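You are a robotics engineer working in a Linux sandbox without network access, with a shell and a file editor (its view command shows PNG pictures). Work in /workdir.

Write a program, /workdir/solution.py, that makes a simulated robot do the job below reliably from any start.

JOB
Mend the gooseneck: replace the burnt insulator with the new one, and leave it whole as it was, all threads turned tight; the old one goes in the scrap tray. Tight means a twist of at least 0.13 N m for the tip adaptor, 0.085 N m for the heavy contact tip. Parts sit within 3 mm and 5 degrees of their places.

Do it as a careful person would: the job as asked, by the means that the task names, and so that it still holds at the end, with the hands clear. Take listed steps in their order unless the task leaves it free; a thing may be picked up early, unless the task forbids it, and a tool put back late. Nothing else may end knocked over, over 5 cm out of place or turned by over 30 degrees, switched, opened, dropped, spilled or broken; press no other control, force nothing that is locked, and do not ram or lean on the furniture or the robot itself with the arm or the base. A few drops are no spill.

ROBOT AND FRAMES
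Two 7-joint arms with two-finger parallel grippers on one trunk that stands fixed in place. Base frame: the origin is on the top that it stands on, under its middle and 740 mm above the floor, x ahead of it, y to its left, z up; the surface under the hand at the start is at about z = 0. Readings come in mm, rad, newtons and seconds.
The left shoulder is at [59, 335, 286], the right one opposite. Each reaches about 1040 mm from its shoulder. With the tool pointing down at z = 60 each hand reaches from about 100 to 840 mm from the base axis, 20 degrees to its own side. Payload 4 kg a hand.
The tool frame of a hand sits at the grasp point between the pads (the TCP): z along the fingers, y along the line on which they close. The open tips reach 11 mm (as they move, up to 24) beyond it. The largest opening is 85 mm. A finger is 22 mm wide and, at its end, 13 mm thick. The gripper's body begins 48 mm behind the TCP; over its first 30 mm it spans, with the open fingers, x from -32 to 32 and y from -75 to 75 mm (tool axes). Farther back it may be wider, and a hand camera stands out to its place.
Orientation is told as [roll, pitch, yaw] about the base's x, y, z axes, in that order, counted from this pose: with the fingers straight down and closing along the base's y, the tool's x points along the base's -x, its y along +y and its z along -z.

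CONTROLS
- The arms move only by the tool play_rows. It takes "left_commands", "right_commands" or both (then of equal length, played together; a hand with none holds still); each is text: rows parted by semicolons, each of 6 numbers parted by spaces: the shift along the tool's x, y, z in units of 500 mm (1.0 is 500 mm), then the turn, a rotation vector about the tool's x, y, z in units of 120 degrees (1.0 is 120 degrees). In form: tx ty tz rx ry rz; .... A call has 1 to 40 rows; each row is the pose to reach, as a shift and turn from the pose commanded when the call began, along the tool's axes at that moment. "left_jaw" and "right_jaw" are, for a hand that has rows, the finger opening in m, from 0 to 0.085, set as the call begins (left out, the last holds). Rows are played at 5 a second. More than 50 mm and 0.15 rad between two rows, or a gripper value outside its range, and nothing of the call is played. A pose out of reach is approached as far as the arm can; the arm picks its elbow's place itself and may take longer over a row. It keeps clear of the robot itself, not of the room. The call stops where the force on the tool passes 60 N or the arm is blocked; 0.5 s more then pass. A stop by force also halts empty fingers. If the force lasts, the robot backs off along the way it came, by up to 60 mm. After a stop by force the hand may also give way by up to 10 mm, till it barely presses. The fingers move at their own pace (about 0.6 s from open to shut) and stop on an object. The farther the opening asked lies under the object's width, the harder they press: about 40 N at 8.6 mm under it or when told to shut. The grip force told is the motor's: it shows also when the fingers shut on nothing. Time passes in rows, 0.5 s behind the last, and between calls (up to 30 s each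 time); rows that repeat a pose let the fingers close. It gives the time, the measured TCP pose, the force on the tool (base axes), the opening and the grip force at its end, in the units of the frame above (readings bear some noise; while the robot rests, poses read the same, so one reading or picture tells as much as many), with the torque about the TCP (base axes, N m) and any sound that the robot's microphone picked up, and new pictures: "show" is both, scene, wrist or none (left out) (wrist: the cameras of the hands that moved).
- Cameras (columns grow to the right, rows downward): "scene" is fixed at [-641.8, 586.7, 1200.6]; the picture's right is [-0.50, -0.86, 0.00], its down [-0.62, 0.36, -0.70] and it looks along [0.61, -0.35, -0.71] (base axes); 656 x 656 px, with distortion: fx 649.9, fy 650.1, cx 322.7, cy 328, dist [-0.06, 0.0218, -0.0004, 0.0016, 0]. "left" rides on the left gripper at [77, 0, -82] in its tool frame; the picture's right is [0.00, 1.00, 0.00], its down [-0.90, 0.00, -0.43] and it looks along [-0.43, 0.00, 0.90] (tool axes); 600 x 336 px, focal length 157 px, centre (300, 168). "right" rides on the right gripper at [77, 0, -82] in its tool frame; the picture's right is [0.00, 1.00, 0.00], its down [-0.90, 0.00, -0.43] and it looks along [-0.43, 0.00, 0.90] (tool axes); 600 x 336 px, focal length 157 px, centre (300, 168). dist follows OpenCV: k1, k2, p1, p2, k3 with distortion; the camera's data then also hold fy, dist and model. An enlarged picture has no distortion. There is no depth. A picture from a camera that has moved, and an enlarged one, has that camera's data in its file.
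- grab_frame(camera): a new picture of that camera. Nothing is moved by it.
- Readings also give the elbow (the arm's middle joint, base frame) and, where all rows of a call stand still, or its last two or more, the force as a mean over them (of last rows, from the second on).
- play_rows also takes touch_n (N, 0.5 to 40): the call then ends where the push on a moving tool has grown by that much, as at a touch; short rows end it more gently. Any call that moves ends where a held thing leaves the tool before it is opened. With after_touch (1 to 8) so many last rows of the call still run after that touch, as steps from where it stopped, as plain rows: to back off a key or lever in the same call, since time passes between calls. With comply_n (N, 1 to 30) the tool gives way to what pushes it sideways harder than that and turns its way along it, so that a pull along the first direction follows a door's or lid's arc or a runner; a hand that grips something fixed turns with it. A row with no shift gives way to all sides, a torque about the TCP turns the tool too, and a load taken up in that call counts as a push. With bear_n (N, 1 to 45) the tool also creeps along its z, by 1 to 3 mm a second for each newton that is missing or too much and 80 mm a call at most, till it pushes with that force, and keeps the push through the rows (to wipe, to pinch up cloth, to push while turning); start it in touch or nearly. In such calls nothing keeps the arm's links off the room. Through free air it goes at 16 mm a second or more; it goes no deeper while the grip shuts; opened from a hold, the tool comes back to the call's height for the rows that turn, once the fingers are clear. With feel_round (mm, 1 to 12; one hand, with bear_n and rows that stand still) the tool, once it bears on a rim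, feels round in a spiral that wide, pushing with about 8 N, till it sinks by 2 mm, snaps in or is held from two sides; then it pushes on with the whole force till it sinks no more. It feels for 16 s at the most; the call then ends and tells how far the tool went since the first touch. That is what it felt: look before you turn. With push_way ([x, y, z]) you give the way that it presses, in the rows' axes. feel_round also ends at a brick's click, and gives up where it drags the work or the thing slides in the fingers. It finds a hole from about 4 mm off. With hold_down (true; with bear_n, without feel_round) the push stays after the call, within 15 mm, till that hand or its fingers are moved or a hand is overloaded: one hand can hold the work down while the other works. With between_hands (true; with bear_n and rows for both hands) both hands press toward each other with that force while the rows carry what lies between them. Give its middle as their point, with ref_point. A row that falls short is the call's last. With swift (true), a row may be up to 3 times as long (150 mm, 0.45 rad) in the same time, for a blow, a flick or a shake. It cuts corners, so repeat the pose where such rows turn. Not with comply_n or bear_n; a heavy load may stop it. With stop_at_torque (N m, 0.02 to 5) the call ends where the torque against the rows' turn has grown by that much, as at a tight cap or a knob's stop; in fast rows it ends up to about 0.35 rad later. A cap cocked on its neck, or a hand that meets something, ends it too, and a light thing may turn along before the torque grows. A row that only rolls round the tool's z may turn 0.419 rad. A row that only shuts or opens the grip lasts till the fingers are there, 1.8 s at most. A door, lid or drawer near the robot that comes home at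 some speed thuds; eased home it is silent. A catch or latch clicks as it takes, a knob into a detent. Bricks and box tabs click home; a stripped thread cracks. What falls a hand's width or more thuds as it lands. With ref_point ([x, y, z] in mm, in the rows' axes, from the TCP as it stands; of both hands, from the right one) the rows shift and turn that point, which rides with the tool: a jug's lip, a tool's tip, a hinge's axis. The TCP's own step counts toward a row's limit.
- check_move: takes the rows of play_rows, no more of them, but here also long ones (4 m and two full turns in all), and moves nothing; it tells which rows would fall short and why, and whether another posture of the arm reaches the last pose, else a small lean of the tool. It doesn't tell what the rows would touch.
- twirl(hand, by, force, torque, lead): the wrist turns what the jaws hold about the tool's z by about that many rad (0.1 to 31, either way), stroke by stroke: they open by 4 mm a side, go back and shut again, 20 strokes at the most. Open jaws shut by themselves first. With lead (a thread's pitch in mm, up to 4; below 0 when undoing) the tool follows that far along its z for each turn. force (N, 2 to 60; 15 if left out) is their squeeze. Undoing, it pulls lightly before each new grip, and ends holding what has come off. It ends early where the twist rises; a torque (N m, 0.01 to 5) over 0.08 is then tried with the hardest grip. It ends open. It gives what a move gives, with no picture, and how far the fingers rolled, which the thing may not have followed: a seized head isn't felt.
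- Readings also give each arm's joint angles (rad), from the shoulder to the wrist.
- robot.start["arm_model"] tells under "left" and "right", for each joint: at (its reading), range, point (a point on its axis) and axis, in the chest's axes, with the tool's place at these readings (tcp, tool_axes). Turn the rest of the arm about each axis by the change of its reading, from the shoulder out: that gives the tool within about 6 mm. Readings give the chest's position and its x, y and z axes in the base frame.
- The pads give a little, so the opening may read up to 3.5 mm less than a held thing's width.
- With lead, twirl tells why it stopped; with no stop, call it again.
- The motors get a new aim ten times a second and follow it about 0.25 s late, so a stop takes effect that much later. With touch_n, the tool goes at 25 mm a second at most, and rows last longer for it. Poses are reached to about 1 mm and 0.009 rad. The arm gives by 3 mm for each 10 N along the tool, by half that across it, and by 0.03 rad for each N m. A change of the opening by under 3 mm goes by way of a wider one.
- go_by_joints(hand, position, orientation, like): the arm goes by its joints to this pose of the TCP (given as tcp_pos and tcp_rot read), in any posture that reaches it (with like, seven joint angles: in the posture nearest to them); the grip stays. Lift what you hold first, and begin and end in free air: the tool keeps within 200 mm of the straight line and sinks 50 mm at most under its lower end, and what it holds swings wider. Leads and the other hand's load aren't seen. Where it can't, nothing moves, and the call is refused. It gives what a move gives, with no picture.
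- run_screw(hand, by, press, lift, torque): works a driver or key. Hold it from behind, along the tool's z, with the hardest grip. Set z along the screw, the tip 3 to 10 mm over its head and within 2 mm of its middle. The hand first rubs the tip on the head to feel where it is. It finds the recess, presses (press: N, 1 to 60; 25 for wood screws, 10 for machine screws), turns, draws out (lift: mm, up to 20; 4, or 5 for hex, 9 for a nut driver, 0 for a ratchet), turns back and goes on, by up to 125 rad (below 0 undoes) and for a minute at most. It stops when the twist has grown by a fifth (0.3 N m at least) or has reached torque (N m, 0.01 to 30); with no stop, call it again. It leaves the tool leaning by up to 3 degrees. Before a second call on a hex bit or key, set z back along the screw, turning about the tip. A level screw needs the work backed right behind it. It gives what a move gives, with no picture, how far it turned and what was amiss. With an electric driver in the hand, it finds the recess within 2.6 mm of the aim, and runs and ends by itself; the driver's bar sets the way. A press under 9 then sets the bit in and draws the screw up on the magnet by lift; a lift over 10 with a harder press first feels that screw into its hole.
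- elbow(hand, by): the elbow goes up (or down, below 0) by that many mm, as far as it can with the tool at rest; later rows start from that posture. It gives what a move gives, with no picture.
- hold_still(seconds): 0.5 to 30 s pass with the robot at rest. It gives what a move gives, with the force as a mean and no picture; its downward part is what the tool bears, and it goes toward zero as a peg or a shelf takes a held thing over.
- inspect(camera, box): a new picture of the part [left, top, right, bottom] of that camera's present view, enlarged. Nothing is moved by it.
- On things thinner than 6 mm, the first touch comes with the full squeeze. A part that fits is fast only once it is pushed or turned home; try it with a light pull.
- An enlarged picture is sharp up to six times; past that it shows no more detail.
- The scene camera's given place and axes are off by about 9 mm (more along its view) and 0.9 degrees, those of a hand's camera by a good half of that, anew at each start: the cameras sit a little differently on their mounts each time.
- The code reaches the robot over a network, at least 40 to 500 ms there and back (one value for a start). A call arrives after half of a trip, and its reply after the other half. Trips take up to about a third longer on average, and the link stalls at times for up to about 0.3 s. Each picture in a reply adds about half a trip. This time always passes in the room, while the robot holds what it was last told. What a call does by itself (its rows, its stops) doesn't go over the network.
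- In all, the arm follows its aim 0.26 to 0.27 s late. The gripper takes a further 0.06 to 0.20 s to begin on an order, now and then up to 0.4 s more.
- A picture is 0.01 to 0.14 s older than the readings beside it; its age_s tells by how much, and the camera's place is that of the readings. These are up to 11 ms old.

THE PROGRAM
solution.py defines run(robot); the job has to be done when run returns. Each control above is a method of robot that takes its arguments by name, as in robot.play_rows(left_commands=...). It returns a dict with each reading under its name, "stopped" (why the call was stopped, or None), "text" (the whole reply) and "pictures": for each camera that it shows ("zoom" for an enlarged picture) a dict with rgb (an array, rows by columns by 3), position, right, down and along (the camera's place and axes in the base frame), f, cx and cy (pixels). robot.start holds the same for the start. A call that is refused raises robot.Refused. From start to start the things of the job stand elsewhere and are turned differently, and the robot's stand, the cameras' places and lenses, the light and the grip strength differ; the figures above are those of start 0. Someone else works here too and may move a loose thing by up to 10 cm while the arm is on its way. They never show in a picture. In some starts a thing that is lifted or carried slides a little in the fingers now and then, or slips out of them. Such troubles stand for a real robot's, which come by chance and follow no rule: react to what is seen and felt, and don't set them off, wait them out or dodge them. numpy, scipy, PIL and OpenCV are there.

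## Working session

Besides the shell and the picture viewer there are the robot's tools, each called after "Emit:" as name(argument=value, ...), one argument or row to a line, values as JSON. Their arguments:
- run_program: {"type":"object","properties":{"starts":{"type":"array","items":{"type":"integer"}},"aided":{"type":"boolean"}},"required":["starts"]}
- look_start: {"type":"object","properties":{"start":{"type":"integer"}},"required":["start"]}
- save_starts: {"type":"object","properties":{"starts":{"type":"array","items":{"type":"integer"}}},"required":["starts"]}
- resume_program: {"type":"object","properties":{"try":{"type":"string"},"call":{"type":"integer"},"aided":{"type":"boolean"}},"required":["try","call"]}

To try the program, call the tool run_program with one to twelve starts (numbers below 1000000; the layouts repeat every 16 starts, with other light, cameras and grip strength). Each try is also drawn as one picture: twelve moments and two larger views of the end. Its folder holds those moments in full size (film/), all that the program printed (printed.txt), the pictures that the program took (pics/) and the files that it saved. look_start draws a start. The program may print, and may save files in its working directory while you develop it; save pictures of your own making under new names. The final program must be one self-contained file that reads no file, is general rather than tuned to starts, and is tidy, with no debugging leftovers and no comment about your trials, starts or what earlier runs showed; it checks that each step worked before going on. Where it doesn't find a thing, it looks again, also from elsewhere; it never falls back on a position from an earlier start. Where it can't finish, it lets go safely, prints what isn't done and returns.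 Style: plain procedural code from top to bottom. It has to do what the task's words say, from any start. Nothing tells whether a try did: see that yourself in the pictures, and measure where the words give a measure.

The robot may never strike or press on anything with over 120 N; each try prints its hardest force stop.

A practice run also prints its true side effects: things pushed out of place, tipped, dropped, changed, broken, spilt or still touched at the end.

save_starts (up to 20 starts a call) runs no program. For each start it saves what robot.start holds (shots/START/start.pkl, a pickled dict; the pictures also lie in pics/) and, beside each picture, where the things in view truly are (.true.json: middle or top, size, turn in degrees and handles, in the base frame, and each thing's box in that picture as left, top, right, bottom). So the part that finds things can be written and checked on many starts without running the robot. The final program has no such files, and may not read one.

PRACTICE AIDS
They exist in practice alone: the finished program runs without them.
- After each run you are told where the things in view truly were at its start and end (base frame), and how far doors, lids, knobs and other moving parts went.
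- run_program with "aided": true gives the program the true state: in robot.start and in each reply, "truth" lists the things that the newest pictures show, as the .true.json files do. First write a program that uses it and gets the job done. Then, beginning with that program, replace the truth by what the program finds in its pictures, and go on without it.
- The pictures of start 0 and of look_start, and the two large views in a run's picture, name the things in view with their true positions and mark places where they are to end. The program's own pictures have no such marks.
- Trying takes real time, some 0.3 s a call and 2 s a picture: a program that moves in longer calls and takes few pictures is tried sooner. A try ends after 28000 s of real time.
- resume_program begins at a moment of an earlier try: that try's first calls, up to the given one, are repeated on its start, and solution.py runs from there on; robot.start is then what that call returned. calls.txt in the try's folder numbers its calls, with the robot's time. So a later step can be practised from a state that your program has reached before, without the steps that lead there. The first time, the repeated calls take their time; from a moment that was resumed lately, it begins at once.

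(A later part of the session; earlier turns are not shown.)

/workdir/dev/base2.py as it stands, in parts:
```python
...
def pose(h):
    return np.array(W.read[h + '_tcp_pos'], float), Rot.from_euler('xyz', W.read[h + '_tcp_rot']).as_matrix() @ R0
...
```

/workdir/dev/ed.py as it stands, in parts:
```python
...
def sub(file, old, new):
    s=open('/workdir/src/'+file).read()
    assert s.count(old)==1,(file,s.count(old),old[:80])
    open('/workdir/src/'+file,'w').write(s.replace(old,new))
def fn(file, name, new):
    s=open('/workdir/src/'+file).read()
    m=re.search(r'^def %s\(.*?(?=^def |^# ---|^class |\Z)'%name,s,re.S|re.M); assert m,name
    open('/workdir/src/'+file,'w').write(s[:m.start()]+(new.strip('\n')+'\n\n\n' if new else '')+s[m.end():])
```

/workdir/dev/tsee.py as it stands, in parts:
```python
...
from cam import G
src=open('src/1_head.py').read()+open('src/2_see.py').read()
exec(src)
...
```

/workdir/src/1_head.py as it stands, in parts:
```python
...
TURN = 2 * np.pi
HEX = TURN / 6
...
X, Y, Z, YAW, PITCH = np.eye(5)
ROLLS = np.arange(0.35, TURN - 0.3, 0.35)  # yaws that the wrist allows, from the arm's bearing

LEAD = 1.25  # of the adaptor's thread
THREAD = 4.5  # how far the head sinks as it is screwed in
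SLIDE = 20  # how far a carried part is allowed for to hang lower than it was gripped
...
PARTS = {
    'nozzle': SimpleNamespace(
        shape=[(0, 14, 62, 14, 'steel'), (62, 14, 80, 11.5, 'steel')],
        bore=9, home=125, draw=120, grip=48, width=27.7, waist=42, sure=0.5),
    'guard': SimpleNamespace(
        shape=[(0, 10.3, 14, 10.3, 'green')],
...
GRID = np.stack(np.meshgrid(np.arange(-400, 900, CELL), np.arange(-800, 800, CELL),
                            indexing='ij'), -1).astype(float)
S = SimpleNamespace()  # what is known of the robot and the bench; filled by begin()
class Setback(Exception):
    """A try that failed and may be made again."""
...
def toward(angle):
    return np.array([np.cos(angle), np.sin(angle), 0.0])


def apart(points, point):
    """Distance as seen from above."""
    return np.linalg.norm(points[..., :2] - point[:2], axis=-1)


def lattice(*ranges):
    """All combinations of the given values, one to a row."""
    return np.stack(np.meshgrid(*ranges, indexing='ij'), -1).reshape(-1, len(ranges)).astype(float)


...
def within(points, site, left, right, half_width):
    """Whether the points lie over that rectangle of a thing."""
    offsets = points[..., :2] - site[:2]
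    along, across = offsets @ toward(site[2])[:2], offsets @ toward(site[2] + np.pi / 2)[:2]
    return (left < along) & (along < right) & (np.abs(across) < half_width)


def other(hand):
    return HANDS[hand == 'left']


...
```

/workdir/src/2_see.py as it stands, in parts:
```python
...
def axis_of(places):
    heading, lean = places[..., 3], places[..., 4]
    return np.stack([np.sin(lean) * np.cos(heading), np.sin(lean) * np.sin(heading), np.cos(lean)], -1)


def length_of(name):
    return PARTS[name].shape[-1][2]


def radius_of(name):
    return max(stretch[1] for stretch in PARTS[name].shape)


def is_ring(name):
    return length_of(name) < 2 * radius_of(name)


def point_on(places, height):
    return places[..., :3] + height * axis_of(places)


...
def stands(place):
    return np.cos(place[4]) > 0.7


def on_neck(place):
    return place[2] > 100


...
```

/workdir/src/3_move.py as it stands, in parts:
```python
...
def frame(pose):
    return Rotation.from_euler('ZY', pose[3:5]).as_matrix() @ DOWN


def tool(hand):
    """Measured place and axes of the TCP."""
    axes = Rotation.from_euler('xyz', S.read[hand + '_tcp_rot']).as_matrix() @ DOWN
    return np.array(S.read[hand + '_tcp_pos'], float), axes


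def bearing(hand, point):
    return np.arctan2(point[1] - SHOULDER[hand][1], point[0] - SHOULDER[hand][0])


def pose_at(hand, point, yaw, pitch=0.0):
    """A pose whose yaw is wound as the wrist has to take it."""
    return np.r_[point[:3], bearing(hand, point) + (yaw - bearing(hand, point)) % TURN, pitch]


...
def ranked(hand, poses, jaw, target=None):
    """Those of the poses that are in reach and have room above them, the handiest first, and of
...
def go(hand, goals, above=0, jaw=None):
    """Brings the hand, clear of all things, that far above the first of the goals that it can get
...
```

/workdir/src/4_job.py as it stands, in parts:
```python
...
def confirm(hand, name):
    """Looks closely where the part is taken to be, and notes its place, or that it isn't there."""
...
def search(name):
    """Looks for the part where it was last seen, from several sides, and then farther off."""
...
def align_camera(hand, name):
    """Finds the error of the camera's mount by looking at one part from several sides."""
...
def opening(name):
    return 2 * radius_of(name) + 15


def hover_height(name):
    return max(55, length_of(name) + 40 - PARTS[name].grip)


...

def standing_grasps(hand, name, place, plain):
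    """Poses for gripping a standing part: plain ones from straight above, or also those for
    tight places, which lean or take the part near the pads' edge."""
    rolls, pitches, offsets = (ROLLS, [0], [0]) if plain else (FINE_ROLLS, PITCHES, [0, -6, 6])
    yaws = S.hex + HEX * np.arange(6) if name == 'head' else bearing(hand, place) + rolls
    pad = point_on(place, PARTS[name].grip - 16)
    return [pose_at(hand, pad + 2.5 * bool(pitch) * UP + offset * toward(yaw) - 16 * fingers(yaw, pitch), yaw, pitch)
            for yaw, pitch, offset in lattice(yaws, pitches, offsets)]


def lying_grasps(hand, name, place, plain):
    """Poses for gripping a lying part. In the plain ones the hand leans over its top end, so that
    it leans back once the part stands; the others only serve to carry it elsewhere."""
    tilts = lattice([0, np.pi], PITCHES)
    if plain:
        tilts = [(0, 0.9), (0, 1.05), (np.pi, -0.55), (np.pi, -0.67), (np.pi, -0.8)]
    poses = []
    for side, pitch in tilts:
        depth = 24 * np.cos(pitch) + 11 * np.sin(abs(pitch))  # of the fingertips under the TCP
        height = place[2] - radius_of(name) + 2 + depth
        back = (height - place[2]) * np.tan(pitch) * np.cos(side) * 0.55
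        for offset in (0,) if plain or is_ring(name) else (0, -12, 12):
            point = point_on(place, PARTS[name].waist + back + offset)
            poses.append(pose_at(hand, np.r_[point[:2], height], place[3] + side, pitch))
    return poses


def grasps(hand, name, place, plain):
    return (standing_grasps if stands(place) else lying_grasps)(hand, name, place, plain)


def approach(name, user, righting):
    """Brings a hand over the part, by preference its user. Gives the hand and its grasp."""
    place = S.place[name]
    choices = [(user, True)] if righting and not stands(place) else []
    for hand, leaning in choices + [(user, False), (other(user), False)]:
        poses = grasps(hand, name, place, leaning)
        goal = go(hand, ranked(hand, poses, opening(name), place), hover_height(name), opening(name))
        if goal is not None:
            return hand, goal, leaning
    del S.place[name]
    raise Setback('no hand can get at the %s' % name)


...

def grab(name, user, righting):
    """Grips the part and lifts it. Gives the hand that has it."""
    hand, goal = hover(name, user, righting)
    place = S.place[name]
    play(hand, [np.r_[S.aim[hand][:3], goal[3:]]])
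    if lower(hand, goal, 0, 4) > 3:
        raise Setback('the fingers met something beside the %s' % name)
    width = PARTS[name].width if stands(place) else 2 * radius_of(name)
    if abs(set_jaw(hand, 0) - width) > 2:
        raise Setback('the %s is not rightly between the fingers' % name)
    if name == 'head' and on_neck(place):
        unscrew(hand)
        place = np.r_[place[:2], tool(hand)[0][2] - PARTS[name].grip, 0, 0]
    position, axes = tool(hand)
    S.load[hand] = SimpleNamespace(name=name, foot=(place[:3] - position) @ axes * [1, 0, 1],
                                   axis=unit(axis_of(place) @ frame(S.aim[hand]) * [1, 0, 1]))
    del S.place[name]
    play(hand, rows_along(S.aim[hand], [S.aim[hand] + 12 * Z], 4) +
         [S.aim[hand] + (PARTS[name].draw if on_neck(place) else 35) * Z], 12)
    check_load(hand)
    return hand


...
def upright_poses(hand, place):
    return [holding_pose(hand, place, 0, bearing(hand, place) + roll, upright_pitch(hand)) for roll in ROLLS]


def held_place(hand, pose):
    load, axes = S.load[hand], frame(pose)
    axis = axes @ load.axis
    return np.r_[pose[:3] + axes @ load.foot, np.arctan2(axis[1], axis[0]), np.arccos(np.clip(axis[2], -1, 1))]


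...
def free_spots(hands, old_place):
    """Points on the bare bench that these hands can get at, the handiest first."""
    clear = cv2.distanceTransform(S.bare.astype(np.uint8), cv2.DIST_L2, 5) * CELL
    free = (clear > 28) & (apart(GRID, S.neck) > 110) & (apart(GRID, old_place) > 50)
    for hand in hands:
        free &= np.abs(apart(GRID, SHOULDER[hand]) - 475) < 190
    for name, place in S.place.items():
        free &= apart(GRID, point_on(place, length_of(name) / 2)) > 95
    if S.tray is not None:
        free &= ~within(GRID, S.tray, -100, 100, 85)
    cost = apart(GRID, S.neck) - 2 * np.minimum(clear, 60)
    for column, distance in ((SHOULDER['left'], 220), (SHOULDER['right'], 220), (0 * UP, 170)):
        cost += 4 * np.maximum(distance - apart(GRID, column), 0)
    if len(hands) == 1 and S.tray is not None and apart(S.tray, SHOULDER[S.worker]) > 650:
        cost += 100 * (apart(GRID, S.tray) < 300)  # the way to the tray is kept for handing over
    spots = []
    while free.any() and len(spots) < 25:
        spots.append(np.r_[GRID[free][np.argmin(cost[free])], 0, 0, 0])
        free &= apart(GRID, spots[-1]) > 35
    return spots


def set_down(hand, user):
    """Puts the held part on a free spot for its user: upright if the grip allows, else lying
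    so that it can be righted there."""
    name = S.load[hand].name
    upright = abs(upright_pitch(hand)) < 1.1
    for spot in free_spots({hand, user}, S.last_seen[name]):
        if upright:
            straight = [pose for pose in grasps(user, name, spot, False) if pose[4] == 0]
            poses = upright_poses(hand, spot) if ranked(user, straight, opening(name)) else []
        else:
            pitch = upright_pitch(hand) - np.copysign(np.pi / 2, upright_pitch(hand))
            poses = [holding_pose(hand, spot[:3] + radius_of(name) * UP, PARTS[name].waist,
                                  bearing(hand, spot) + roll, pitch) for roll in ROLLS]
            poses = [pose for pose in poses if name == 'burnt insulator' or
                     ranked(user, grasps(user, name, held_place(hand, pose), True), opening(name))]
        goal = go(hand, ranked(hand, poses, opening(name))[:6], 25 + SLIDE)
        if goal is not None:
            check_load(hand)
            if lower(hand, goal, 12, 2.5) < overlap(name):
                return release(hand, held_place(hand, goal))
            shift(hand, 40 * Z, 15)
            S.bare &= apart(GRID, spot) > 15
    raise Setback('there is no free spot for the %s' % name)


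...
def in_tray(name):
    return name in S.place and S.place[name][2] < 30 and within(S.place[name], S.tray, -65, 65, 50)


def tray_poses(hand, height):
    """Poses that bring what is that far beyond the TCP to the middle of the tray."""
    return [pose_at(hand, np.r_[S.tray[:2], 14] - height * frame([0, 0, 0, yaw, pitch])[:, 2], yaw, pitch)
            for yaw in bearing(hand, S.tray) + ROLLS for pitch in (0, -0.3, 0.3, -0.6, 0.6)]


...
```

```bash
cd /workdir && python3 - <<'E'
exec(open('dev/ed.py').read())
sub('1_head.py',"""ROLLS = np.arange(0.35, TURN - 0.3, 0.35)  # yaws that the wrist allows, from the arm's bearing
""","""ROLLS = np.arange(0.35, TURN - 0.3, 0.35)  # yaws that the wrist allows, from the arm's bearing
FINE_ROLLS = np.arange(0.35, TURN - 0.3, 0.175)
PITCHES = (0, -0.3, 0.3, -0.45, 0.45, -0.6, 0.6)
""")
sub('3_move.py',"""def tool(hand):""",'''def fingers(yaw, pitch):
    """The way in which the fingers point."""
    return frame([0, 0, 0, yaw, pitch])[:, 2]


def tool(hand):''')
fn('4_job.py','standing_grasps','''
def standing_grasps(hand, name, place, plain):
    """Poses for gripping a standing part: plain ones from straight above, or also those for
    tight places, which lean or take the part near the pads' edge."""
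    rolls, pitches, offsets = (ROLLS, [0], [0]) if plain else (FINE_ROLLS, PITCHES, [0, -6, 6])
    yaws = S.hex + HEX * np.arange(6) if name == 'head' else bearing(hand, place) + rolls
    poses = []
    for yaw, pitch, offset in lattice(yaws, pitches, offsets):
        pads = point_on(place, PARTS[name].grip - 16 + 2.5 * bool(pitch)) + offset * toward(yaw)
        poses.append(pose_at(hand, pads - 16 * fingers(yaw, pitch), yaw, pitch))
    return poses
''')
fn('4_job.py','lying_grasps','''
def lying_grasps(hand, name, place, plain):
    """Poses for gripping a lying part. In the plain ones the hand leans over its top end, so that
    it leans back once the part stands; the others mostly serve to carry it elsewhere."""
    tilts = lattice([0, np.pi], PITCHES)
    if plain:
        tilts = [(0, 0.9), (0, 1.05), (np.pi, -0.55), (np.pi, -0.67), (np.pi, -0.8)]
    poses = []
    for side, pitch in tilts:
        lean = pitch * np.cos(side)
        height = place[2] - radius_of(name) + 2 + 24 * np.cos(lean) + 11 * abs(np.sin(lean))
        along = PARTS[name].waist - 8.5 + 24 * np.sin(lean) + 11 * np.cos(lean)
        for offset in (0,) if plain or is_ring(name) else (0, -12, 12):
            point = point_on(place, along + offset)
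            poses.append(pose_at(hand, np.r_[point[:2], height], place[3] + side, pitch))
    return poses
''')
fn('4_job.py','approach','''
def approach(name, user):
    """Brings a hand over the part, by preference its user. Gives the hand, the kind of its grasp
    and which of that kind it is."""
    place = S.place[name]
    for hand in (user, other(user)):
        for plain in (True,) if on_neck(place) else (True, False):
            poses = grasps(hand, name, place, plain)
            goal = go(hand, ranked(hand, poses, opening(name), place), hover_height(name), opening(name))
            if goal is not None:
                return hand, plain, [pose is goal for pose in poses].index(True)
    for neighbour, spot in S.place.items():
        taller = stands(spot) and (length_of(neighbour) > length_of(name) or not stands(place))
        if taller and not on_neck(spot) and not in_tray(neighbour) and apart(spot, place) < SPACING:
            set_down(grab(neighbour, S.worker), S.worker)
            raise Setback('the %s stood in the way of the %s' % (neighbour, name))
    del S.place[name]
    raise Setback('no hand can get at the %s' % name)
''')
fn('4_job.py','hover','''
def hover(name, user):
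    """Ends with a hand over the part, which it has just seen. Gives the hand and its grasp."""
    for _ in range(5):
        if name not in S.place:
            search(name)
        expected = S.place[name]
        hand, plain, index = approach(name, user)
        if hand not in S.aligned:
            try:
                align_camera(hand, name)
            except Setback:
                del S.place[name]
                raise
        elif confirm(hand, name):
            place = S.place[name]
            if apart(place, expected) < 4 and axis_of(place) @ axis_of(expected) > 0.9:
                return hand, grasps(hand, name, place, plain)[index]
    raise Setback('the %s is not where it seems to be' % name)
''')
sub('4_job.py',"def grab(name, user, righting):","def grab(name, user):")
sub('4_job.py',"hover(name, user, righting)\n","hover(name, user)\n")
sub('4_job.py',"grab(name, user, righting)\n","grab(name, user)\n")
sub('4_job.py',"""            straight = [pose for pose in grasps(user, name, spot, False) if pose[4] == 0]
            poses = upright_poses(hand, spot) if ranked(user, straight, opening(name)) else []
""","""            poses = upright_poses(hand, spot) if easy_to_grip(user, name, spot) else []
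""")
sub('4_job.py',"""            poses = [pose for pose in poses if name == 'burnt insulator' or
                     ranked(user, grasps(user, name, held_place(hand, pose), True), opening(name))]
""","""            poses = [pose for pose in poses if easy_to_grip(user, name, held_place(hand, pose))]
""")
sub('4_job.py',"def approach(",'''def easy_to_grip(hand, name, place):
    return bool(ranked(hand, grasps(hand, name, place, True), opening(name)))


def approach(''')
sub('4_job.py',"""        free &= apart(GRID, point_on(place, length_of(name) / 2)) > 95
""","""        distance = apart(GRID, point_on(place, length_of(name) / 2))
        free &= distance > 95
        cost += 3 * np.maximum(SPACING - distance, 0) * (not on_neck(place))
""")
sub('4_job.py',"""    cost = apart(GRID, S.neck) - 2 * np.minimum(clear, 60)
""","")
sub('4_job.py',"""    for hand in hands:
        free &= np.abs""","""    cost = apart(GRID, S.neck) - 2 * np.minimum(clear, 60)
    for hand in hands:
        free &= np.abs""")
sub('1_head.py',"TIGHT = ","SPACING = 130  # between parts on the bench, so that the hand fits between them\nTIGHT = ")
sub('4_job.py',"""    return name in S.place and S.place[name][2] < 30 and within(S.place[name], S.tray, -65, 65, 50)""",
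"""    known = name in S.place and S.tray is not None
    return known and not on_neck(S.place[name]) and within(S.place[name], S.tray, -65, 65, 50)""")
sub('4_job.py',"height * frame([0, 0, 0, yaw, pitch])[:, 2], yaw, pitch)\n            for yaw in bearing(hand, S.tray) + ROLLS for pitch in (0, -0.3, 0.3, -0.6, 0.6)]","height * fingers(yaw, pitch), yaw, pitch)\n            for yaw, pitch in lattice(bearing(hand, S.tray) + ROLLS, PITCHES)]")
E
echo "FAULTS = {2: [('nozzle','bench')], 12: [('head','bench')], 0: [('nozzle','neck')]}" > /tmp/f.py; ./mk.sh dev dev/starts.py /tmp/f.py dev/drop.py
```

```text
(no output)
```

Emit:
run_program(
  starts=[11,2,12,0],
  aided=true,
)

```text
start 11: the program ran to its end; ended at 560 s after 293 calls; force stops 0; side effects: none; picture: runs/030_start11/film.png
truly, at the start (base frame, mm): insulator middle [137.0, -255.0, 8.0], turned -146.0 degrees; heavy contact tip middle [203.0, -285.0, 182.0], turned -45.0 degrees; push-on nozzle middle [203.0, -285.0, 165.0], turned -45.0 degrees; scrap top [435.0, -405.0, 4.0], turned -6.0 degrees; leaflet middle [309.0, 54.0, 133.0], turned -30.0 degrees; inlet guide middle [337.0, -547.0, 20.0], turned -47.0 degrees; grooved drive roll middle [493.0, -221.0, 10.0], turned -51.0 degrees
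truly, at the end (base frame, mm): spatter guard middle [202.0, -285.0, 178.0], turned -73.0 degrees; heavy contact tip middle [203.0, -285.0, 182.0], turned -72.0 degrees; push-on nozzle middle [203.0, -285.0, 165.0], turned -44.0 degrees; burnt insulator middle [438.0, -411.0, 12.0], turned 9.0 degrees; scrap top [435.0, -405.0, 4.0], turned -6.0 degrees; leaflet middle [309.0, 54.0, 133.0], turned -30.0 degrees
The gooseneck is mended.

start 2: the program ran to its end; ended at 548 s after 292 calls; force stops 0; side effects: none; picture: runs/030_start2/film.png
truly, at the start (base frame, mm): insulator middle [258.0, -177.0, 8.0], turned -85.0 degrees; push-on nozzle middle [158.0, -155.0, 165.0], turned 90.0 degrees
truly, at the end (base frame, mm): insulator middle [158.0, -155.0, 133.0], turned -95.0 degrees; gas diffuser middle [158.0, -155.0, 162.0], turned 89.0 degrees; spatter guard middle [158.0, -154.0, 178.0], turned 97.0 degrees; tip adaptor middle [158.0, -155.0, 150.0], turned 89.0 degrees; heavy contact tip middle [158.0, -155.0, 182.0], turned 69.0 degrees; push-on nozzle middle [158.0, -155.0, 165.0], turned 97.0 degrees; burnt insulator middle [48.0, 172.0, 12.0], turned 34.0 degrees; scrap top [47.0, 164.0, 4.0], turned 75.0 degrees; scrap tray middle [47.0, 164.0, 13.0], turned 75.0 degrees; inlet guide middle [248.0, 125.0, 20.0], turned 88.0 degrees
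Setback: the nozzle slipped out of the fingers
Setback: the guard is not rightly between the fingers
The gooseneck is mended.

start 12: the program ran to its end; ended at 633 s after 345 calls; force stops 0; side effects: fd inlet tipped; fd inlet was pushed out of place; picture: runs/030_start12/film.png
truly, at the start (base frame, mm): insulator middle [308.0, -80.0, 8.0], turned 30.0 degrees; heavy contact tip middle [158.0, -155.0, 182.0], turned 90.0 degrees; push-on nozzle middle [158.0, -155.0, 165.0], turned 90.0 degrees; scrap top [51.0, 172.0, 4.0], turned 110.0 degrees; inlet guide middle [248.0, 125.0, 20.0], turned 88.0 degrees
truly, at the end (base frame, mm): insulator middle [157.0, -155.0, 133.0], turned 29.0 degrees; gas diffuser middle [158.0, -155.0, 162.0], turned -135.0 degrees; spatter guard middle [158.0, -155.0, 178.0], turned 94.0 degrees; heavy contact tip middle [158.0, -155.0, 182.0], turned -155.0 degrees; push-on nozzle middle [158.0, -155.0, 165.0], turned 90.0 degrees; burnt insulator middle [43.0, 180.0, 12.0], turned 108.0 degrees; scrap top [51.0, 172.0, 4.0], turned 110.0 degrees; scrap tray middle [51.0, 172.0, 13.0], turned 110.0 degrees
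Setback: the head slipped out of the fingers
Setback: the head is no longer in the fingers
The gooseneck is mended.

start 0: the program ran to its end; ended at 698 s after 608 calls; force stops 0; side effects: tr nozzle on the floor; picture: runs/030_start0/film.png
truly, at the start (base frame, mm): insulator middle [153.0, 58.0, 8.0], turned -95.0 degrees; push-on nozzle middle [42.0, 155.0, 165.0], turned -90.0 degrees; scrap top [82.0, -179.0, 4.0], turned -124.0 degrees; leaflet middle [272.0, 398.0, 133.0], turned -78.0 degrees
truly, at the end (base frame, mm): insulator middle [42.0, 155.0, 133.0], turned -99.0 degrees; gas diffuser middle [42.0, 155.0, 162.0], turned -62.0 degrees; spatter guard middle [42.0, 155.0, 178.0], turned -170.0 degrees; tip adaptor middle [42.0, 155.0, 150.0], turned -62.0 degrees; heavy contact tip middle [42.0, 155.0, 182.0], turned -85.0 degrees; push-on nozzle middle [-838.0, -114.0, -726.0], turned -103.0 degrees; burnt insulator middle [87.0, -187.0, 12.0], turned -83.0 degrees; scrap top [82.0, -179.0, 4.0], turned -124.0 degrees; inlet guide middle [-48.0, -125.0, 20.0], turned -92.0 degrees; scrap tray middle [82.0, -179.0, 13.0], turned -124.0 degrees
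Setback: the nozzle slipped out of the fingers
Setback: the nozzle slipped out of the fingers
Setback: no hand can get at the nozzle
Setback: no hand can get at the nozzle
Setback: no hand can get at the nozzle
Setback: no hand can get at the nozzle
Setback: no hand can get at the nozzle
Not done: push on the nozzle.
```

```bash
cd /workdir && dev/lg 030_start2 150 | awk '/INJECT/{p=1} p' | head -60; echo ======; dev/lg 030_start11 150| awk '/put_on new/{p=1} p' | head -24
```

```text
  81.7 #56     INJECT drop nozzle bench
  86.8 #60     SETBACK the nozzle slipped out of the fingers
  86.8 #60  > back_off
  89.6 #62  > take_off nozzle
  89.6 #62   > grab nozzle left
  89.6 #62    > search nozzle
  93.6 #64     = go left [17] -> [260.5  -50.2  290.     2.06   0.  ]
  93.6 #66     = refine _ nozzle _ [2] 2.5 -> 0.36 mid [ 177.25 -115.7    50.  ] [0. 0.] T([274.0, -45.0, 40.0] tilt 0 yaw 95.0 @66)
  93.6 #66     = refine _ nozzle _ [3] 2.5 -> 0.40 mid [168.   -80.45  24.  ] [4.24 1.57] T([274.0, -45.0, 40.0] tilt 0 yaw 95.0 @66)
  93.6 #66     = refine _ nozzle _ [1] 2.5 -> 0.00 mid [ 157.52 -155.74  156.5 ] [0. 0.] T([274.0, -45.0, 40.0] tilt 0 yaw 95.0 @66)
 101.6 #68     = go left [17] -> [260.5  -50.2  290.     0.66   0.  ]
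 101.6 #70     = refine _ nozzle _ [2] 2.5 -> 0.95 mid [274.75 -45.45  40.  ] [0. 0.] T([274.0, -45.0, 40.0] tilt 0 yaw 95.0 @70)
 101.6 #70     = refine _ nozzle _ [3] 2.5 -> 0.40 mid [171.25 -81.95  24.  ] [4.38 1.57] T([274.0, -45.0, 40.0] tilt 0 yaw 95.0 @70)
 101.6 #70     = refine _ nozzle _ [1] 2.5 -> 0.00 mid [ 157.52 -155.74  156.5 ] [0. 0.] T([274.0, -45.0, 40.0] tilt 0 yaw 95.0 @70)
 107.1 #72    = go left [17] 72 43 -> [274.75 -45.45  48.     0.7    0.  ]
 107.1 #73    = refine _ nozzle _ [2] 1.0 -> 0.84 mid [274.   -45.95  40.  ] [0. 0.] T([274.0, -45.0, 40.0] tilt 0 yaw 95.0 @73)
 113.5 #76    = lower left [274.   -45.95  48.     0.7    0.  ] 0 4 -> -0.5
 116.4 #78   > set_down left left
 118.3 #80    = go left [6] 45 -> [244.58  -5.34  47.8    0.68   0.  ]
 124.0 #82    = lower left [244.58  -5.34  47.8    0.68   0.  ] 12 2.5 -> -0.1
 124.0 #82    > release left [245.  -5.   0.   0.   0.]
 126.8 #85     = refine _ nozzle _ [2] 1.0 -> 0.84 mid [244.75  -6.    40.  ] [0. 0.] T([246.0, -5.0, 40.0] tilt 0 yaw 94.0 @85)
 126.8 #85  > take_off guard
 126.8 #85   > grab guard left
 129.8 #87    = go left [14] 55 35.6 -> [ 157.52 -155.74  197.5     0.73    0.  ]
 129.8 #88    = refine _ guard _ [1] 1.0 -> 0.73 mid [ 157.52 -155.74  177.25] [0. 0.] T([158.0, -155.0, 178.0] tilt 0 yaw 90.0 @88)
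 135.4 #91    = lower left [ 157.52 -155.74  197.5     0.73    0.  ] 0 4 -> 0.9
 138.7 #93   > set_down left left
 145.5 #95    = go left [6] 45 -> [ 283.7  -296.55   27.4     0.87    0.  ]
 151.3 #97    = lower left [ 283.7  -296.55   27.4     0.87    0.  ] 12 2.5 -> 0.5
 151.3 #97    > release left [ 285. -295.    0.    0.    0.]
 154.2 #100     = refine _ guard _ [2] 1.0 -> 0.91 mid [ 285.   -295.25    7.  ] [0. 0.] T([285.0, -294.0, 7.0] tilt 0 yaw 98.0 @100)
 154.2 #100     = refine _ guard _ [3] 1.0 -> 0.63 mid [ 285.  -297.    10.3] [2.   1.57] T([285.0, -294.0, 7.0] tilt 0 yaw 98.0 @100)
 154.2 #100  > loosen_adaptor
 160.3 #103   = go left [5] 55 33.4 -> [ 157.52 -155.74  199.5     0.53    0.  ]
 160.3 #104   = refine _ head _ [1] 1.0 -> 0.68 mid [ 157.52 -155.74  181.75] [0. 0.] T([158.0, -155.0, 182.0] tilt 0 yaw 90.0 @104)
 168.5 #107   = lower left [ 157.52 -155.74  166.  ] 0 4 -> 0.2
 174.3 #112  > take_off head
 174.3 #112   > grab head left
 176.3 #114    = go left [5] 55 33.4 -> [ 157.52 -155.74  199.5     0.01    0.  ]
 176.3 #115    = refine _ head _ [1] 1.0 -> 0.59 mid [ 157.52 -155.74  182.25] [0. 0.] T([158.0, -155.0, 182.0] tilt 0 yaw 120.0 @115)
 181.9 #118    = lower left [ 157.52 -155.74  199.5     0.01    0.  ] 0 4 -> -0.2
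 183.1 #119    > unscrew left
 269.2 #151   > set_down left left
 272.7 #153    = go left [6] 45 -> [159.87  60.02  69.5    2.98   0.  ]
 278.4 #155    = lower left [159.87  60.02  69.5    2.98   0.  ] 12 2.5 -> 0.5
 278.4 #155    > release left [160.  60.   0.   0.   0.]
 281.3 #158     = refine _ head _ [2] 1.0 -> 0.71 mid [157.5   59.25  52.5 ] [0. 0.] T([158.0, 60.0, 52.0] tilt 0 yaw 111.0 @158)
 281.3 #158  > scrap_burnt_insulator
 281.3 #158   > grab burnt insulator left
 284.7 #160    = go left [14] 55 36.0 -> [ 157.52 -155.74  151.5     2.83    0.  ]
 284.7 #161    = refine _ burnt insulator _ [1] 1.0 -> 0.97 mid [ 157.52 -155.74  132.5 ] [0. 0.] T([158.0, -155.0, 133.0] tilt 0 yaw 90.0 @161)
 290.2 #164    = lower left [ 157.52 -155.74  151.5     2.83    0.  ] 0 4 -> -0.6
 298.4 #168   = go left [18] 90 -> [ 51.55 164.91  31.2    1.87  -0.3 ]
 306.7 #171   = lower left [ 51.55 164.91  31.2    1.87  -0.3 ] 8 3 -> 1.4
 306.7 #171   > release left [ 47.91 172.84   4.     0.     0.  ]
 309.4 #174    = refine _ burnt insulator _ [2] 1.0 -> 0.92 mid [ 47.41 171.84  12.  ] [0. 0.] T([48.0, 172.0, 12.0] tilt 0 yaw 34.0 @174)
 309.4 #174    = refine _ burnt insulator _ [3] 1.0 -> 0.72 mid [ 47.66 169.34  14.5 ] [1.71 1.57] T([48.0, 172.0, 12.0] tilt 0 yaw 34.0 @174)
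 309.4 #174  > put_on new insulator
 309.4 #174   > grab new insulator left
======
 286.2 #154  > put_on new insulator
 286.2 #154   > grab new insulator left
 286.2 #154    = go left [0] 55 36.0 -> None
 300.5 #170    = go left [7] 55 36.0 -> [ 129.99 -245.51   28.29    2.06    0.3 ]
 300.5 #171    = refine _ new insulator _ [2] 1.0 -> 0.98 mid [ 136.75 -253.75    8.  ] [0. 0.] T([137.0, -255.0, 8.0] tilt 0 yaw -146.0 @171)
 300.5 #171    = refine _ new insulator _ [3] 1.0 -> 0.64 mid [ 135.75 -255.25   10.5 ] [0.97 1.57] T([137.0, -255.0, 8.0] tilt 0 yaw -146.0 @171)
 306.7 #174    = lower left [ 131.71 -244.28   28.29    2.06    0.3 ] 0 4 -> -0.5
 309.8 #176   > set_down left left
 309.8 #176    = go left [0] 45 -> None
 318.5 #182    = go left [6] 45 -> [ -83.7  -146.33   29.3     2.36    0.3 ]
 324.5 #184    = lower left [ -83.7  -146.33   29.3     2.36    0.3 ] 12 2.5 -> 0.1
 324.5 #184    > release left [ -75.   -155.      0.     -0.52    0.  ]
 327.5 #187     = refine _ new insulator _ [2] 1.0 -> 0.97 mid [ -73.75 -158.25    8.  ] [0. 0.] T([-74.0, -159.0, 8.0] tilt 0 yaw -129.0 @187)
 327.5 #187     = refine _ new insulator _ [3] 1.0 -> 0.59 mid [ -74.25 -157.75   10.5 ] [0.74 1.57] T([-74.0, -159.0, 8.0] tilt 0 yaw -129.0 @187)
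 327.5 #187   > grab new insulator left
 331.4 #190    = go left [17] 55 36.0 -> [ -73.75 -158.25   26.5     2.36    0.  ]
 331.4 #191    = refine _ new insulator _ [2] 1.0 -> 0.96 mid [ -73.75 -158.25    8.  ] [0. 0.] T([-74.0, -159.0, 8.0] tilt 0 yaw -129.0 @191)
 331.4 #191    = refine _ new insulator _ [3] 1.0 -> 0.73 mid [ -72.75 -158.75   10.5 ] [0.82 1.57] T([-74.0, -159.0, 8.0] tilt 0 yaw -129.0 @191)
 337.6 #194    = lower left [ -73.75 -158.25   26.5     2.36    0.  ] 0 4 -> 0.0
 349.8 #201   = go left [8] 35 -> [ 202.29 -284.02  151.4     2.51    0.  ]
 354.4 #203   = lower left [ 202.29 -284.02  151.4     2.51    0.  ] 3 2.5 -> 5.6
 362.4 #204   > release left [ 202.45 -284.14  125.      0.      0.  ]
 365.6 #207    = refine _ new insulator _ [1] 1.0 -> 0.92 mid [ 202.45 -284.14  133.  ] [0. 0.] T([203.0, -285.0, 133.0] tilt 0 yaw -120.0 @207)
 365.6 #207  > put_on head
```

```bash
cd /workdir && dev/lg 030_start12 150 | awk '/INJECT/{p=1} p' | head -70; echo ======; dev/lg 030_start0 150| awk '/INJECT/{p=1} p' | head -40
```

```text
 230.1 #130     INJECT drop head bench
 234.5 #134     SETBACK the head slipped out of the fingers
 234.5 #134  > back_off
 237.2 #136  > take_off head
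 237.2 #136   > grab head left
 237.2 #136    > search head
 240.1 #138     = go left [17] -> [297.    95.2  290.     2.37   0.  ]
 240.1 #140     = refine _ head _ [2] 2.5 -> 0.28 mid [251.    82.95  52.5 ] [0. 0.] T([235.0, 89.0, 9.0] tilt 91 yaw 106.0 @140)
 240.1 #140     = refine _ head _ [3] 2.5 -> 0.78 mid [233.31  88.42   9.2 ] [3.51 1.57] T([235.0, 89.0, 9.0] tilt 91 yaw 106.0 @140)
 240.1 #140     = refine _ head _ [1] 2.5 -> 0.00 mid [ 156.84 -154.4   174.  ] [0. 0.] T([235.0, 89.0, 9.0] tilt 91 yaw 106.0 @140)
 240.1 #140    = go left [0] 55 33.4 -> None
 248.3 #142    = go left [12] 55 33.4 -> [233.68  88.57  28.18   3.51   0.3 ]
 248.3 #143    = refine _ head _ [3] 1.0 -> 0.72 mid [233.73  89.65   9.2 ] [3.49 1.57] T([235.0, 89.0, 9.0] tilt 91 yaw 106.0 @143)
 253.6 #146    = lower left [234.1   89.79  28.18   3.49   0.3 ] 0 4 -> -0.6
 256.2 #148   > set_down left left
 256.2 #148    = go left [0] 45 -> None
 263.0 #151    = go left [4] 45 -> [ 281.31 -301.64   27.69    3.7     0.3 ]
 268.6 #153    = lower left [ 281.31 -301.64   27.69    3.7     0.3 ] 12 2.5 -> 0.3
 268.6 #153    > release left [ 326.32 -273.61    9.2    -2.58    1.57]
 271.1 #156     = refine _ head _ [3] 1.0 -> 0.65 mid [ 281.37 -299.66    9.2 ] [-2.6   1.57] T([282.0, -300.0, 9.0] tilt 91 yaw 117.0 @156)
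 271.1 #156   > grab head left
 275.6 #166    = go left [1] 55 33.4 -> None
 279.9 #168    = go left [14] 55 33.4 -> [ 297.65 -289.86   26.      3.68    0.  ]
 279.9 #169    = refine _ head _ [3] 1.0 -> 0.65 mid [ 281.87 -299.41    9.2 ] [-2.6   1.57] T([282.0, -300.0, 9.0] tilt 91 yaw 117.0 @169)
 285.3 #172    = lower left [ 298.15 -289.61   26.      3.68    0.  ] 0 4 -> 0.2
 288.2 #174   > set_down left left
 292.3 #176    = go left [6] 45 -> [290.21  92.68  26.56   4.8    0.  ]
 297.8 #178    = lower left [290.21  92.68  26.56   4.8    0.  ] 12 2.5 -> 0.5
 297.8 #178    > release left [287.17 125.87   9.2   -1.48   1.57]
 300.4 #181     = refine _ head _ [3] 1.0 -> 0.64 mid [292.46  74.59   9.2 ] [-1.48  1.57] T([293.0, 74.0, 9.0] tilt 91 yaw -179.0 @181)
 300.4 #181   > grab head left
 306.6 #183    = go left [4] 55 33.4 -> [291.73  82.63  28.21   1.66  -0.55]
 306.6 #184    = refine _ head _ [3] 1.0 -> 0.65 mid [292.47  76.07   9.2 ] [-1.49  1.57] T([293.0, 74.0, 9.0] tilt 91 yaw -179.0 @184)
 312.1 #187    = lower left [291.85  84.12  28.21   1.65  -0.55] 0 4 -> 0.7
 314.8 #189   > set_down left left
 314.8 #189    = go left [0] 45 -> None
 319.7 #192    = go left [6] 45 -> [310.27  99.33  45.42   1.3    1.02]
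 325.6 #194    = lower left [310.27  99.33  45.42   1.3    1.02] 12 2.5 -> -1.7
 325.6 #194    > release left [305.    80.     0.     0.96   0.  ]
 328.1 #197     = refine _ head _ [2] 1.0 -> 0.46 mid [305.    81.75  52.5 ] [0.96 0.  ] T([305.0, 81.0, 52.0] tilt 0 yaw -119.0 @197)
 328.1 #197   > grab head left
 336.3 #200    = go left [5] 55 33.4 -> [305.    81.75  69.5    1.3    0.  ]
 336.3 #201    = refine _ head _ [2] 1.0 -> 0.61 mid [304.75  81.    52.5 ] [0.96 0.  ] T([305.0, 81.0, 52.0] tilt 0 yaw -119.0 @201)
 341.6 #204    = lower left [304.75  81.    69.5    1.3    0.  ] 0 4 -> -1.1
 344.2 #206   > set_down left left
 348.0 #208    = go left [6] 45 -> [  54.83 -110.45   68.7     1.22   -0.  ]
 353.5 #210    = lower left [  54.83 -110.45   68.7     1.22   -0.  ] 12 2.5 -> -0.1
 353.5 #210    > release left [  55.   -110.      0.      1.75    0.  ]
 356.1 #213     = refine _ head _ [2] 1.0 -> 0.67 mid [  54.25 -108.75   52.5 ] [1.75 0.  ] T([55.0, -109.0, 52.0] tilt 0 yaw -109.0 @213)
 356.1 #213  > scrap_burnt_insulator
 356.1 #213   > grab burnt insulator left
 358.5 #215    = go left [14] 55 36.0 -> [ 156.84 -154.4   151.5     1.08    0.  ]
 358.5 #216    = refine _ burnt insulator _ [1] 1.0 -> 0.61 mid [ 156.84 -154.4   131.  ] [0. 0.] T([158.0, -155.0, 133.0] tilt 0 yaw 90.0 @216)
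 363.8 #219    = lower left [ 156.84 -154.4   151.5     1.08    0.  ] 0 4 -> -0.5
 372.3 #223   = go left [22] 90 -> [ 46.38 169.86  31.2    1.83  -0.3 ]
 380.4 #226   = lower left [ 46.38 169.86  31.2    1.83  -0.3 ] 8 3 -> -0.2
 380.4 #226   > release left [ 41.77 176.69   4.     0.     0.  ]
 383.0 #229    = refine _ burnt insulator _ [2] 1.0 -> 0.98 mid [ 42.52 179.94  12.  ] [0. 0.] T([43.0, 180.0, 12.0] tilt 0 yaw 108.0 @229)
 383.0 #229    = refine _ burnt insulator _ [3] 1.0 -> 0.73 mid [ 42.77 177.69  14.5 ] [0.52 1.57] T([43.0, 180.0, 12.0] tilt 0 yaw 108.0 @229)
 383.0 #229  > put_on new insulator
 383.0 #229   > grab new insulator left
 389.5 #231    = go left [17] 55 36.0 -> [305.   -80.    26.5    1.77   0.  ]
 389.5 #232    = refine _ new insulator _ [2] 1.0 -> 0.97 mid [307.  -79.5   8. ] [0. 0.] T([308.0, -80.0, 8.0] tilt 0 yaw 30.0 @232)
 389.5 #232    = refine _ new insulator _ [3] 1.0 -> 0.72 mid [307.   -80.25  10.5 ] [1.67 1.57] T([308.0, -80.0, 8.0] tilt 0 yaw 30.0 @232)
 394.9 #235    = lower left [307.   -79.5   26.5    1.77   0.  ] 0 4 -> 0.4
 400.7 #239   = go left [14] 35 -> [ 157.12 -155.72  151.9     1.78    0.  ]
 405.5 #241   = lower left [ 157.12 -155.72  151.9     1.78    0.  ] 3 2.5 -> 2.8
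 422.9 #242   > release left [ 156.84 -154.4   125.      0.      0.  ]
 426.1 #245    = refine _ new insulator _ [1] 1.0 -> 0.97 mid [ 156.84 -154.4   132.75] [0. 0.] T([158.0, -155.0, 133.0] tilt 0 yaw 29.0 @245)
 426.1 #245  > put_on head
======
 534.4 #305    INJECT drop nozzle neck
 538.6 #309    SETBACK the nozzle slipped out of the fingers
 538.6 #309  > back_off
 540.6 #311  > put_on nozzle
 540.6 #311   > grab nozzle right
 540.6 #311    > search nozzle
 544.0 #314     = go right [17] -> [ 26.1  162.1  290.     4.79   0.  ]
 544.0 #316     = refine _ nozzle _ [2] 2.5 -> 0.30 mid [16.1  78.35 50.  ] [0. 0.] T([-838.0, -114.0, -726.0] tilt 90 yaw -103.0 @316)
 544.0 #316     = refine _ nozzle _ [3] 2.5 -> 0.43 mid [-3.4  34.85 24.  ] [6.3  1.57] T([-838.0, -114.0, -726.0] tilt 90 yaw -103.0 @316)
 544.0 #316     = refine _ nozzle _ [1] 2.5 -> 0.07 mid [ 41.57 154.08 186.75] [0. 0.] T([-838.0, -114.0, -726.0] tilt 90 yaw -103.0 @316)
 553.5 #343     = go right [17] -> [ 26.1  162.1  290.     4.44   0.  ]
 553.5 #345     = refine _ nozzle _ [2] 2.5 -> 0.35 mid [27.35 74.35 50.  ] [0. 0.] T([-838.0, -114.0, -726.0] tilt 90 yaw -103.0 @345)
 553.5 #345     = refine _ nozzle _ [3] 2.5 -> 0.45 mid [-0.9 34.1 24. ] [6.25 1.57] T([-838.0, -114.0, -726.0] tilt 90 yaw -103.0 @345)
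 553.5 #345     = refine _ nozzle _ [1] 2.5 -> 0.16 mid [ 41.57 154.08 177.75] [0. 0.] T([-838.0, -114.0, -726.0] tilt 90 yaw -103.0 @345)
 561.0 #348     = go right [17] -> [ 26.1  162.1  290.     6.19   0.  ]
 561.0 #350     = refine _ nozzle _ [2] 2.5 -> 0.54 mid [ 27.1 130.6  50. ] [0. 0.] T([-838.0, -114.0, -726.0] tilt 90 yaw -103.0 @350)
 561.0 #350     = refine _ nozzle _ [3] 2.5 -> 0.47 mid [-15.4   30.35  14.  ] [0.49 1.57] T([-838.0, -114.0, -726.0] tilt 90 yaw -103.0 @350)
 561.0 #350     = refine _ nozzle _ [1] 2.5 -> 0.00 mid [ 41.57 154.08 156.5 ] [0. 0.] T([-838.0, -114.0, -726.0] tilt 90 yaw -103.0 @350)
 561.0 #350    = go right [0] 72 43 -> None
 561.0 #350    = go right [0] 72 43 -> None
 561.0 #350    = go left [0] 72 43 -> None
 561.0 #350    = go left [0] 72 43 -> None
 561.0 #350    SETBACK no hand can get at the nozzle
 561.0 #350  > back_off
 566.0 #352  > put_on nozzle
 566.0 #352   > grab nozzle right
 566.0 #352    > search nozzle
 570.6 #355     = go right [17] -> [ 27.1  130.6  290.     4.79   0.  ]
 570.6 #357     = refine _ nozzle _ [2] 2.5 -> 0.32 mid [11.1  74.85 50.  ] [0. 0.] T([-838.0, -114.0, -726.0] tilt 90 yaw -103.0 @357)
 570.6 #357     = refine _ nozzle _ [3] 2.5 -> 0.45 mid [-2.9 30.6 14. ] [-0.04  1.57] T([-838.0, -114.0, -726.0] tilt 90 yaw -103.0 @357)
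 570.6 #357     = refine _ nozzle _ [1] 2.5 -> 0.07 mid [ 41.57 154.08 180.25] [0. 0.] T([-838.0, -114.0, -726.0] tilt 90 yaw -103.0 @357)
 578.8 #384     = go right [17] -> [ 27.1  130.6  290.     4.44   0.  ]
 578.8 #386     = refine _ nozzle _ [2] 2.5 -> 0.29 mid [18.85 75.35 50.  ] [0. 0.] T([-838.0, -114.0, -726.0] tilt 90 yaw -103.0 @386)
 578.8 #386     = refine _ nozzle _ [3] 2.5 -> 0.45 mid [-0.9  29.85 14.  ] [6.21 1.57] T([-838.0, -114.0, -726.0] tilt 90 yaw -103.0 @386)
 578.8 #386     = refine _ nozzle _ [1] 2.5 -> 0.08 mid [ 41.57 154.08 194.25] [0. 0.] T([-838.0, -114.0, -726.0] tilt 90 yaw -103.0 @386)
 586.7 #389     = go right [17] -> [ 27.1  130.6  290.     6.19   0.  ]
 586.7 #391     = refine _ nozzle _ [2] 2.5 -> 0.40 mid [ 26.6  118.35  50.  ] [0. 0.] T([-838.0, -114.0, -726.0] tilt 90 yaw -103.0 @391)
 586.7 #391     = refine _ nozzle _ [3] 2.5 -> 0.45 mid [-16.65  33.85  14.  ] [0.42 1.57] T([-838.0, -114.0, -726.0] tilt 90 yaw -103.0 @391)
 586.7 #391     = refine _ nozzle _ [1] 2.5 -> 0.10 mid [ 41.57 154.08 189.75] [0. 0.] T([-838.0, -114.0, -726.0] tilt 90 yaw -103.0 @391)
 594.8 #394     = go right [17] -> [227.1  130.6  290.     4.37   0.  ]
```

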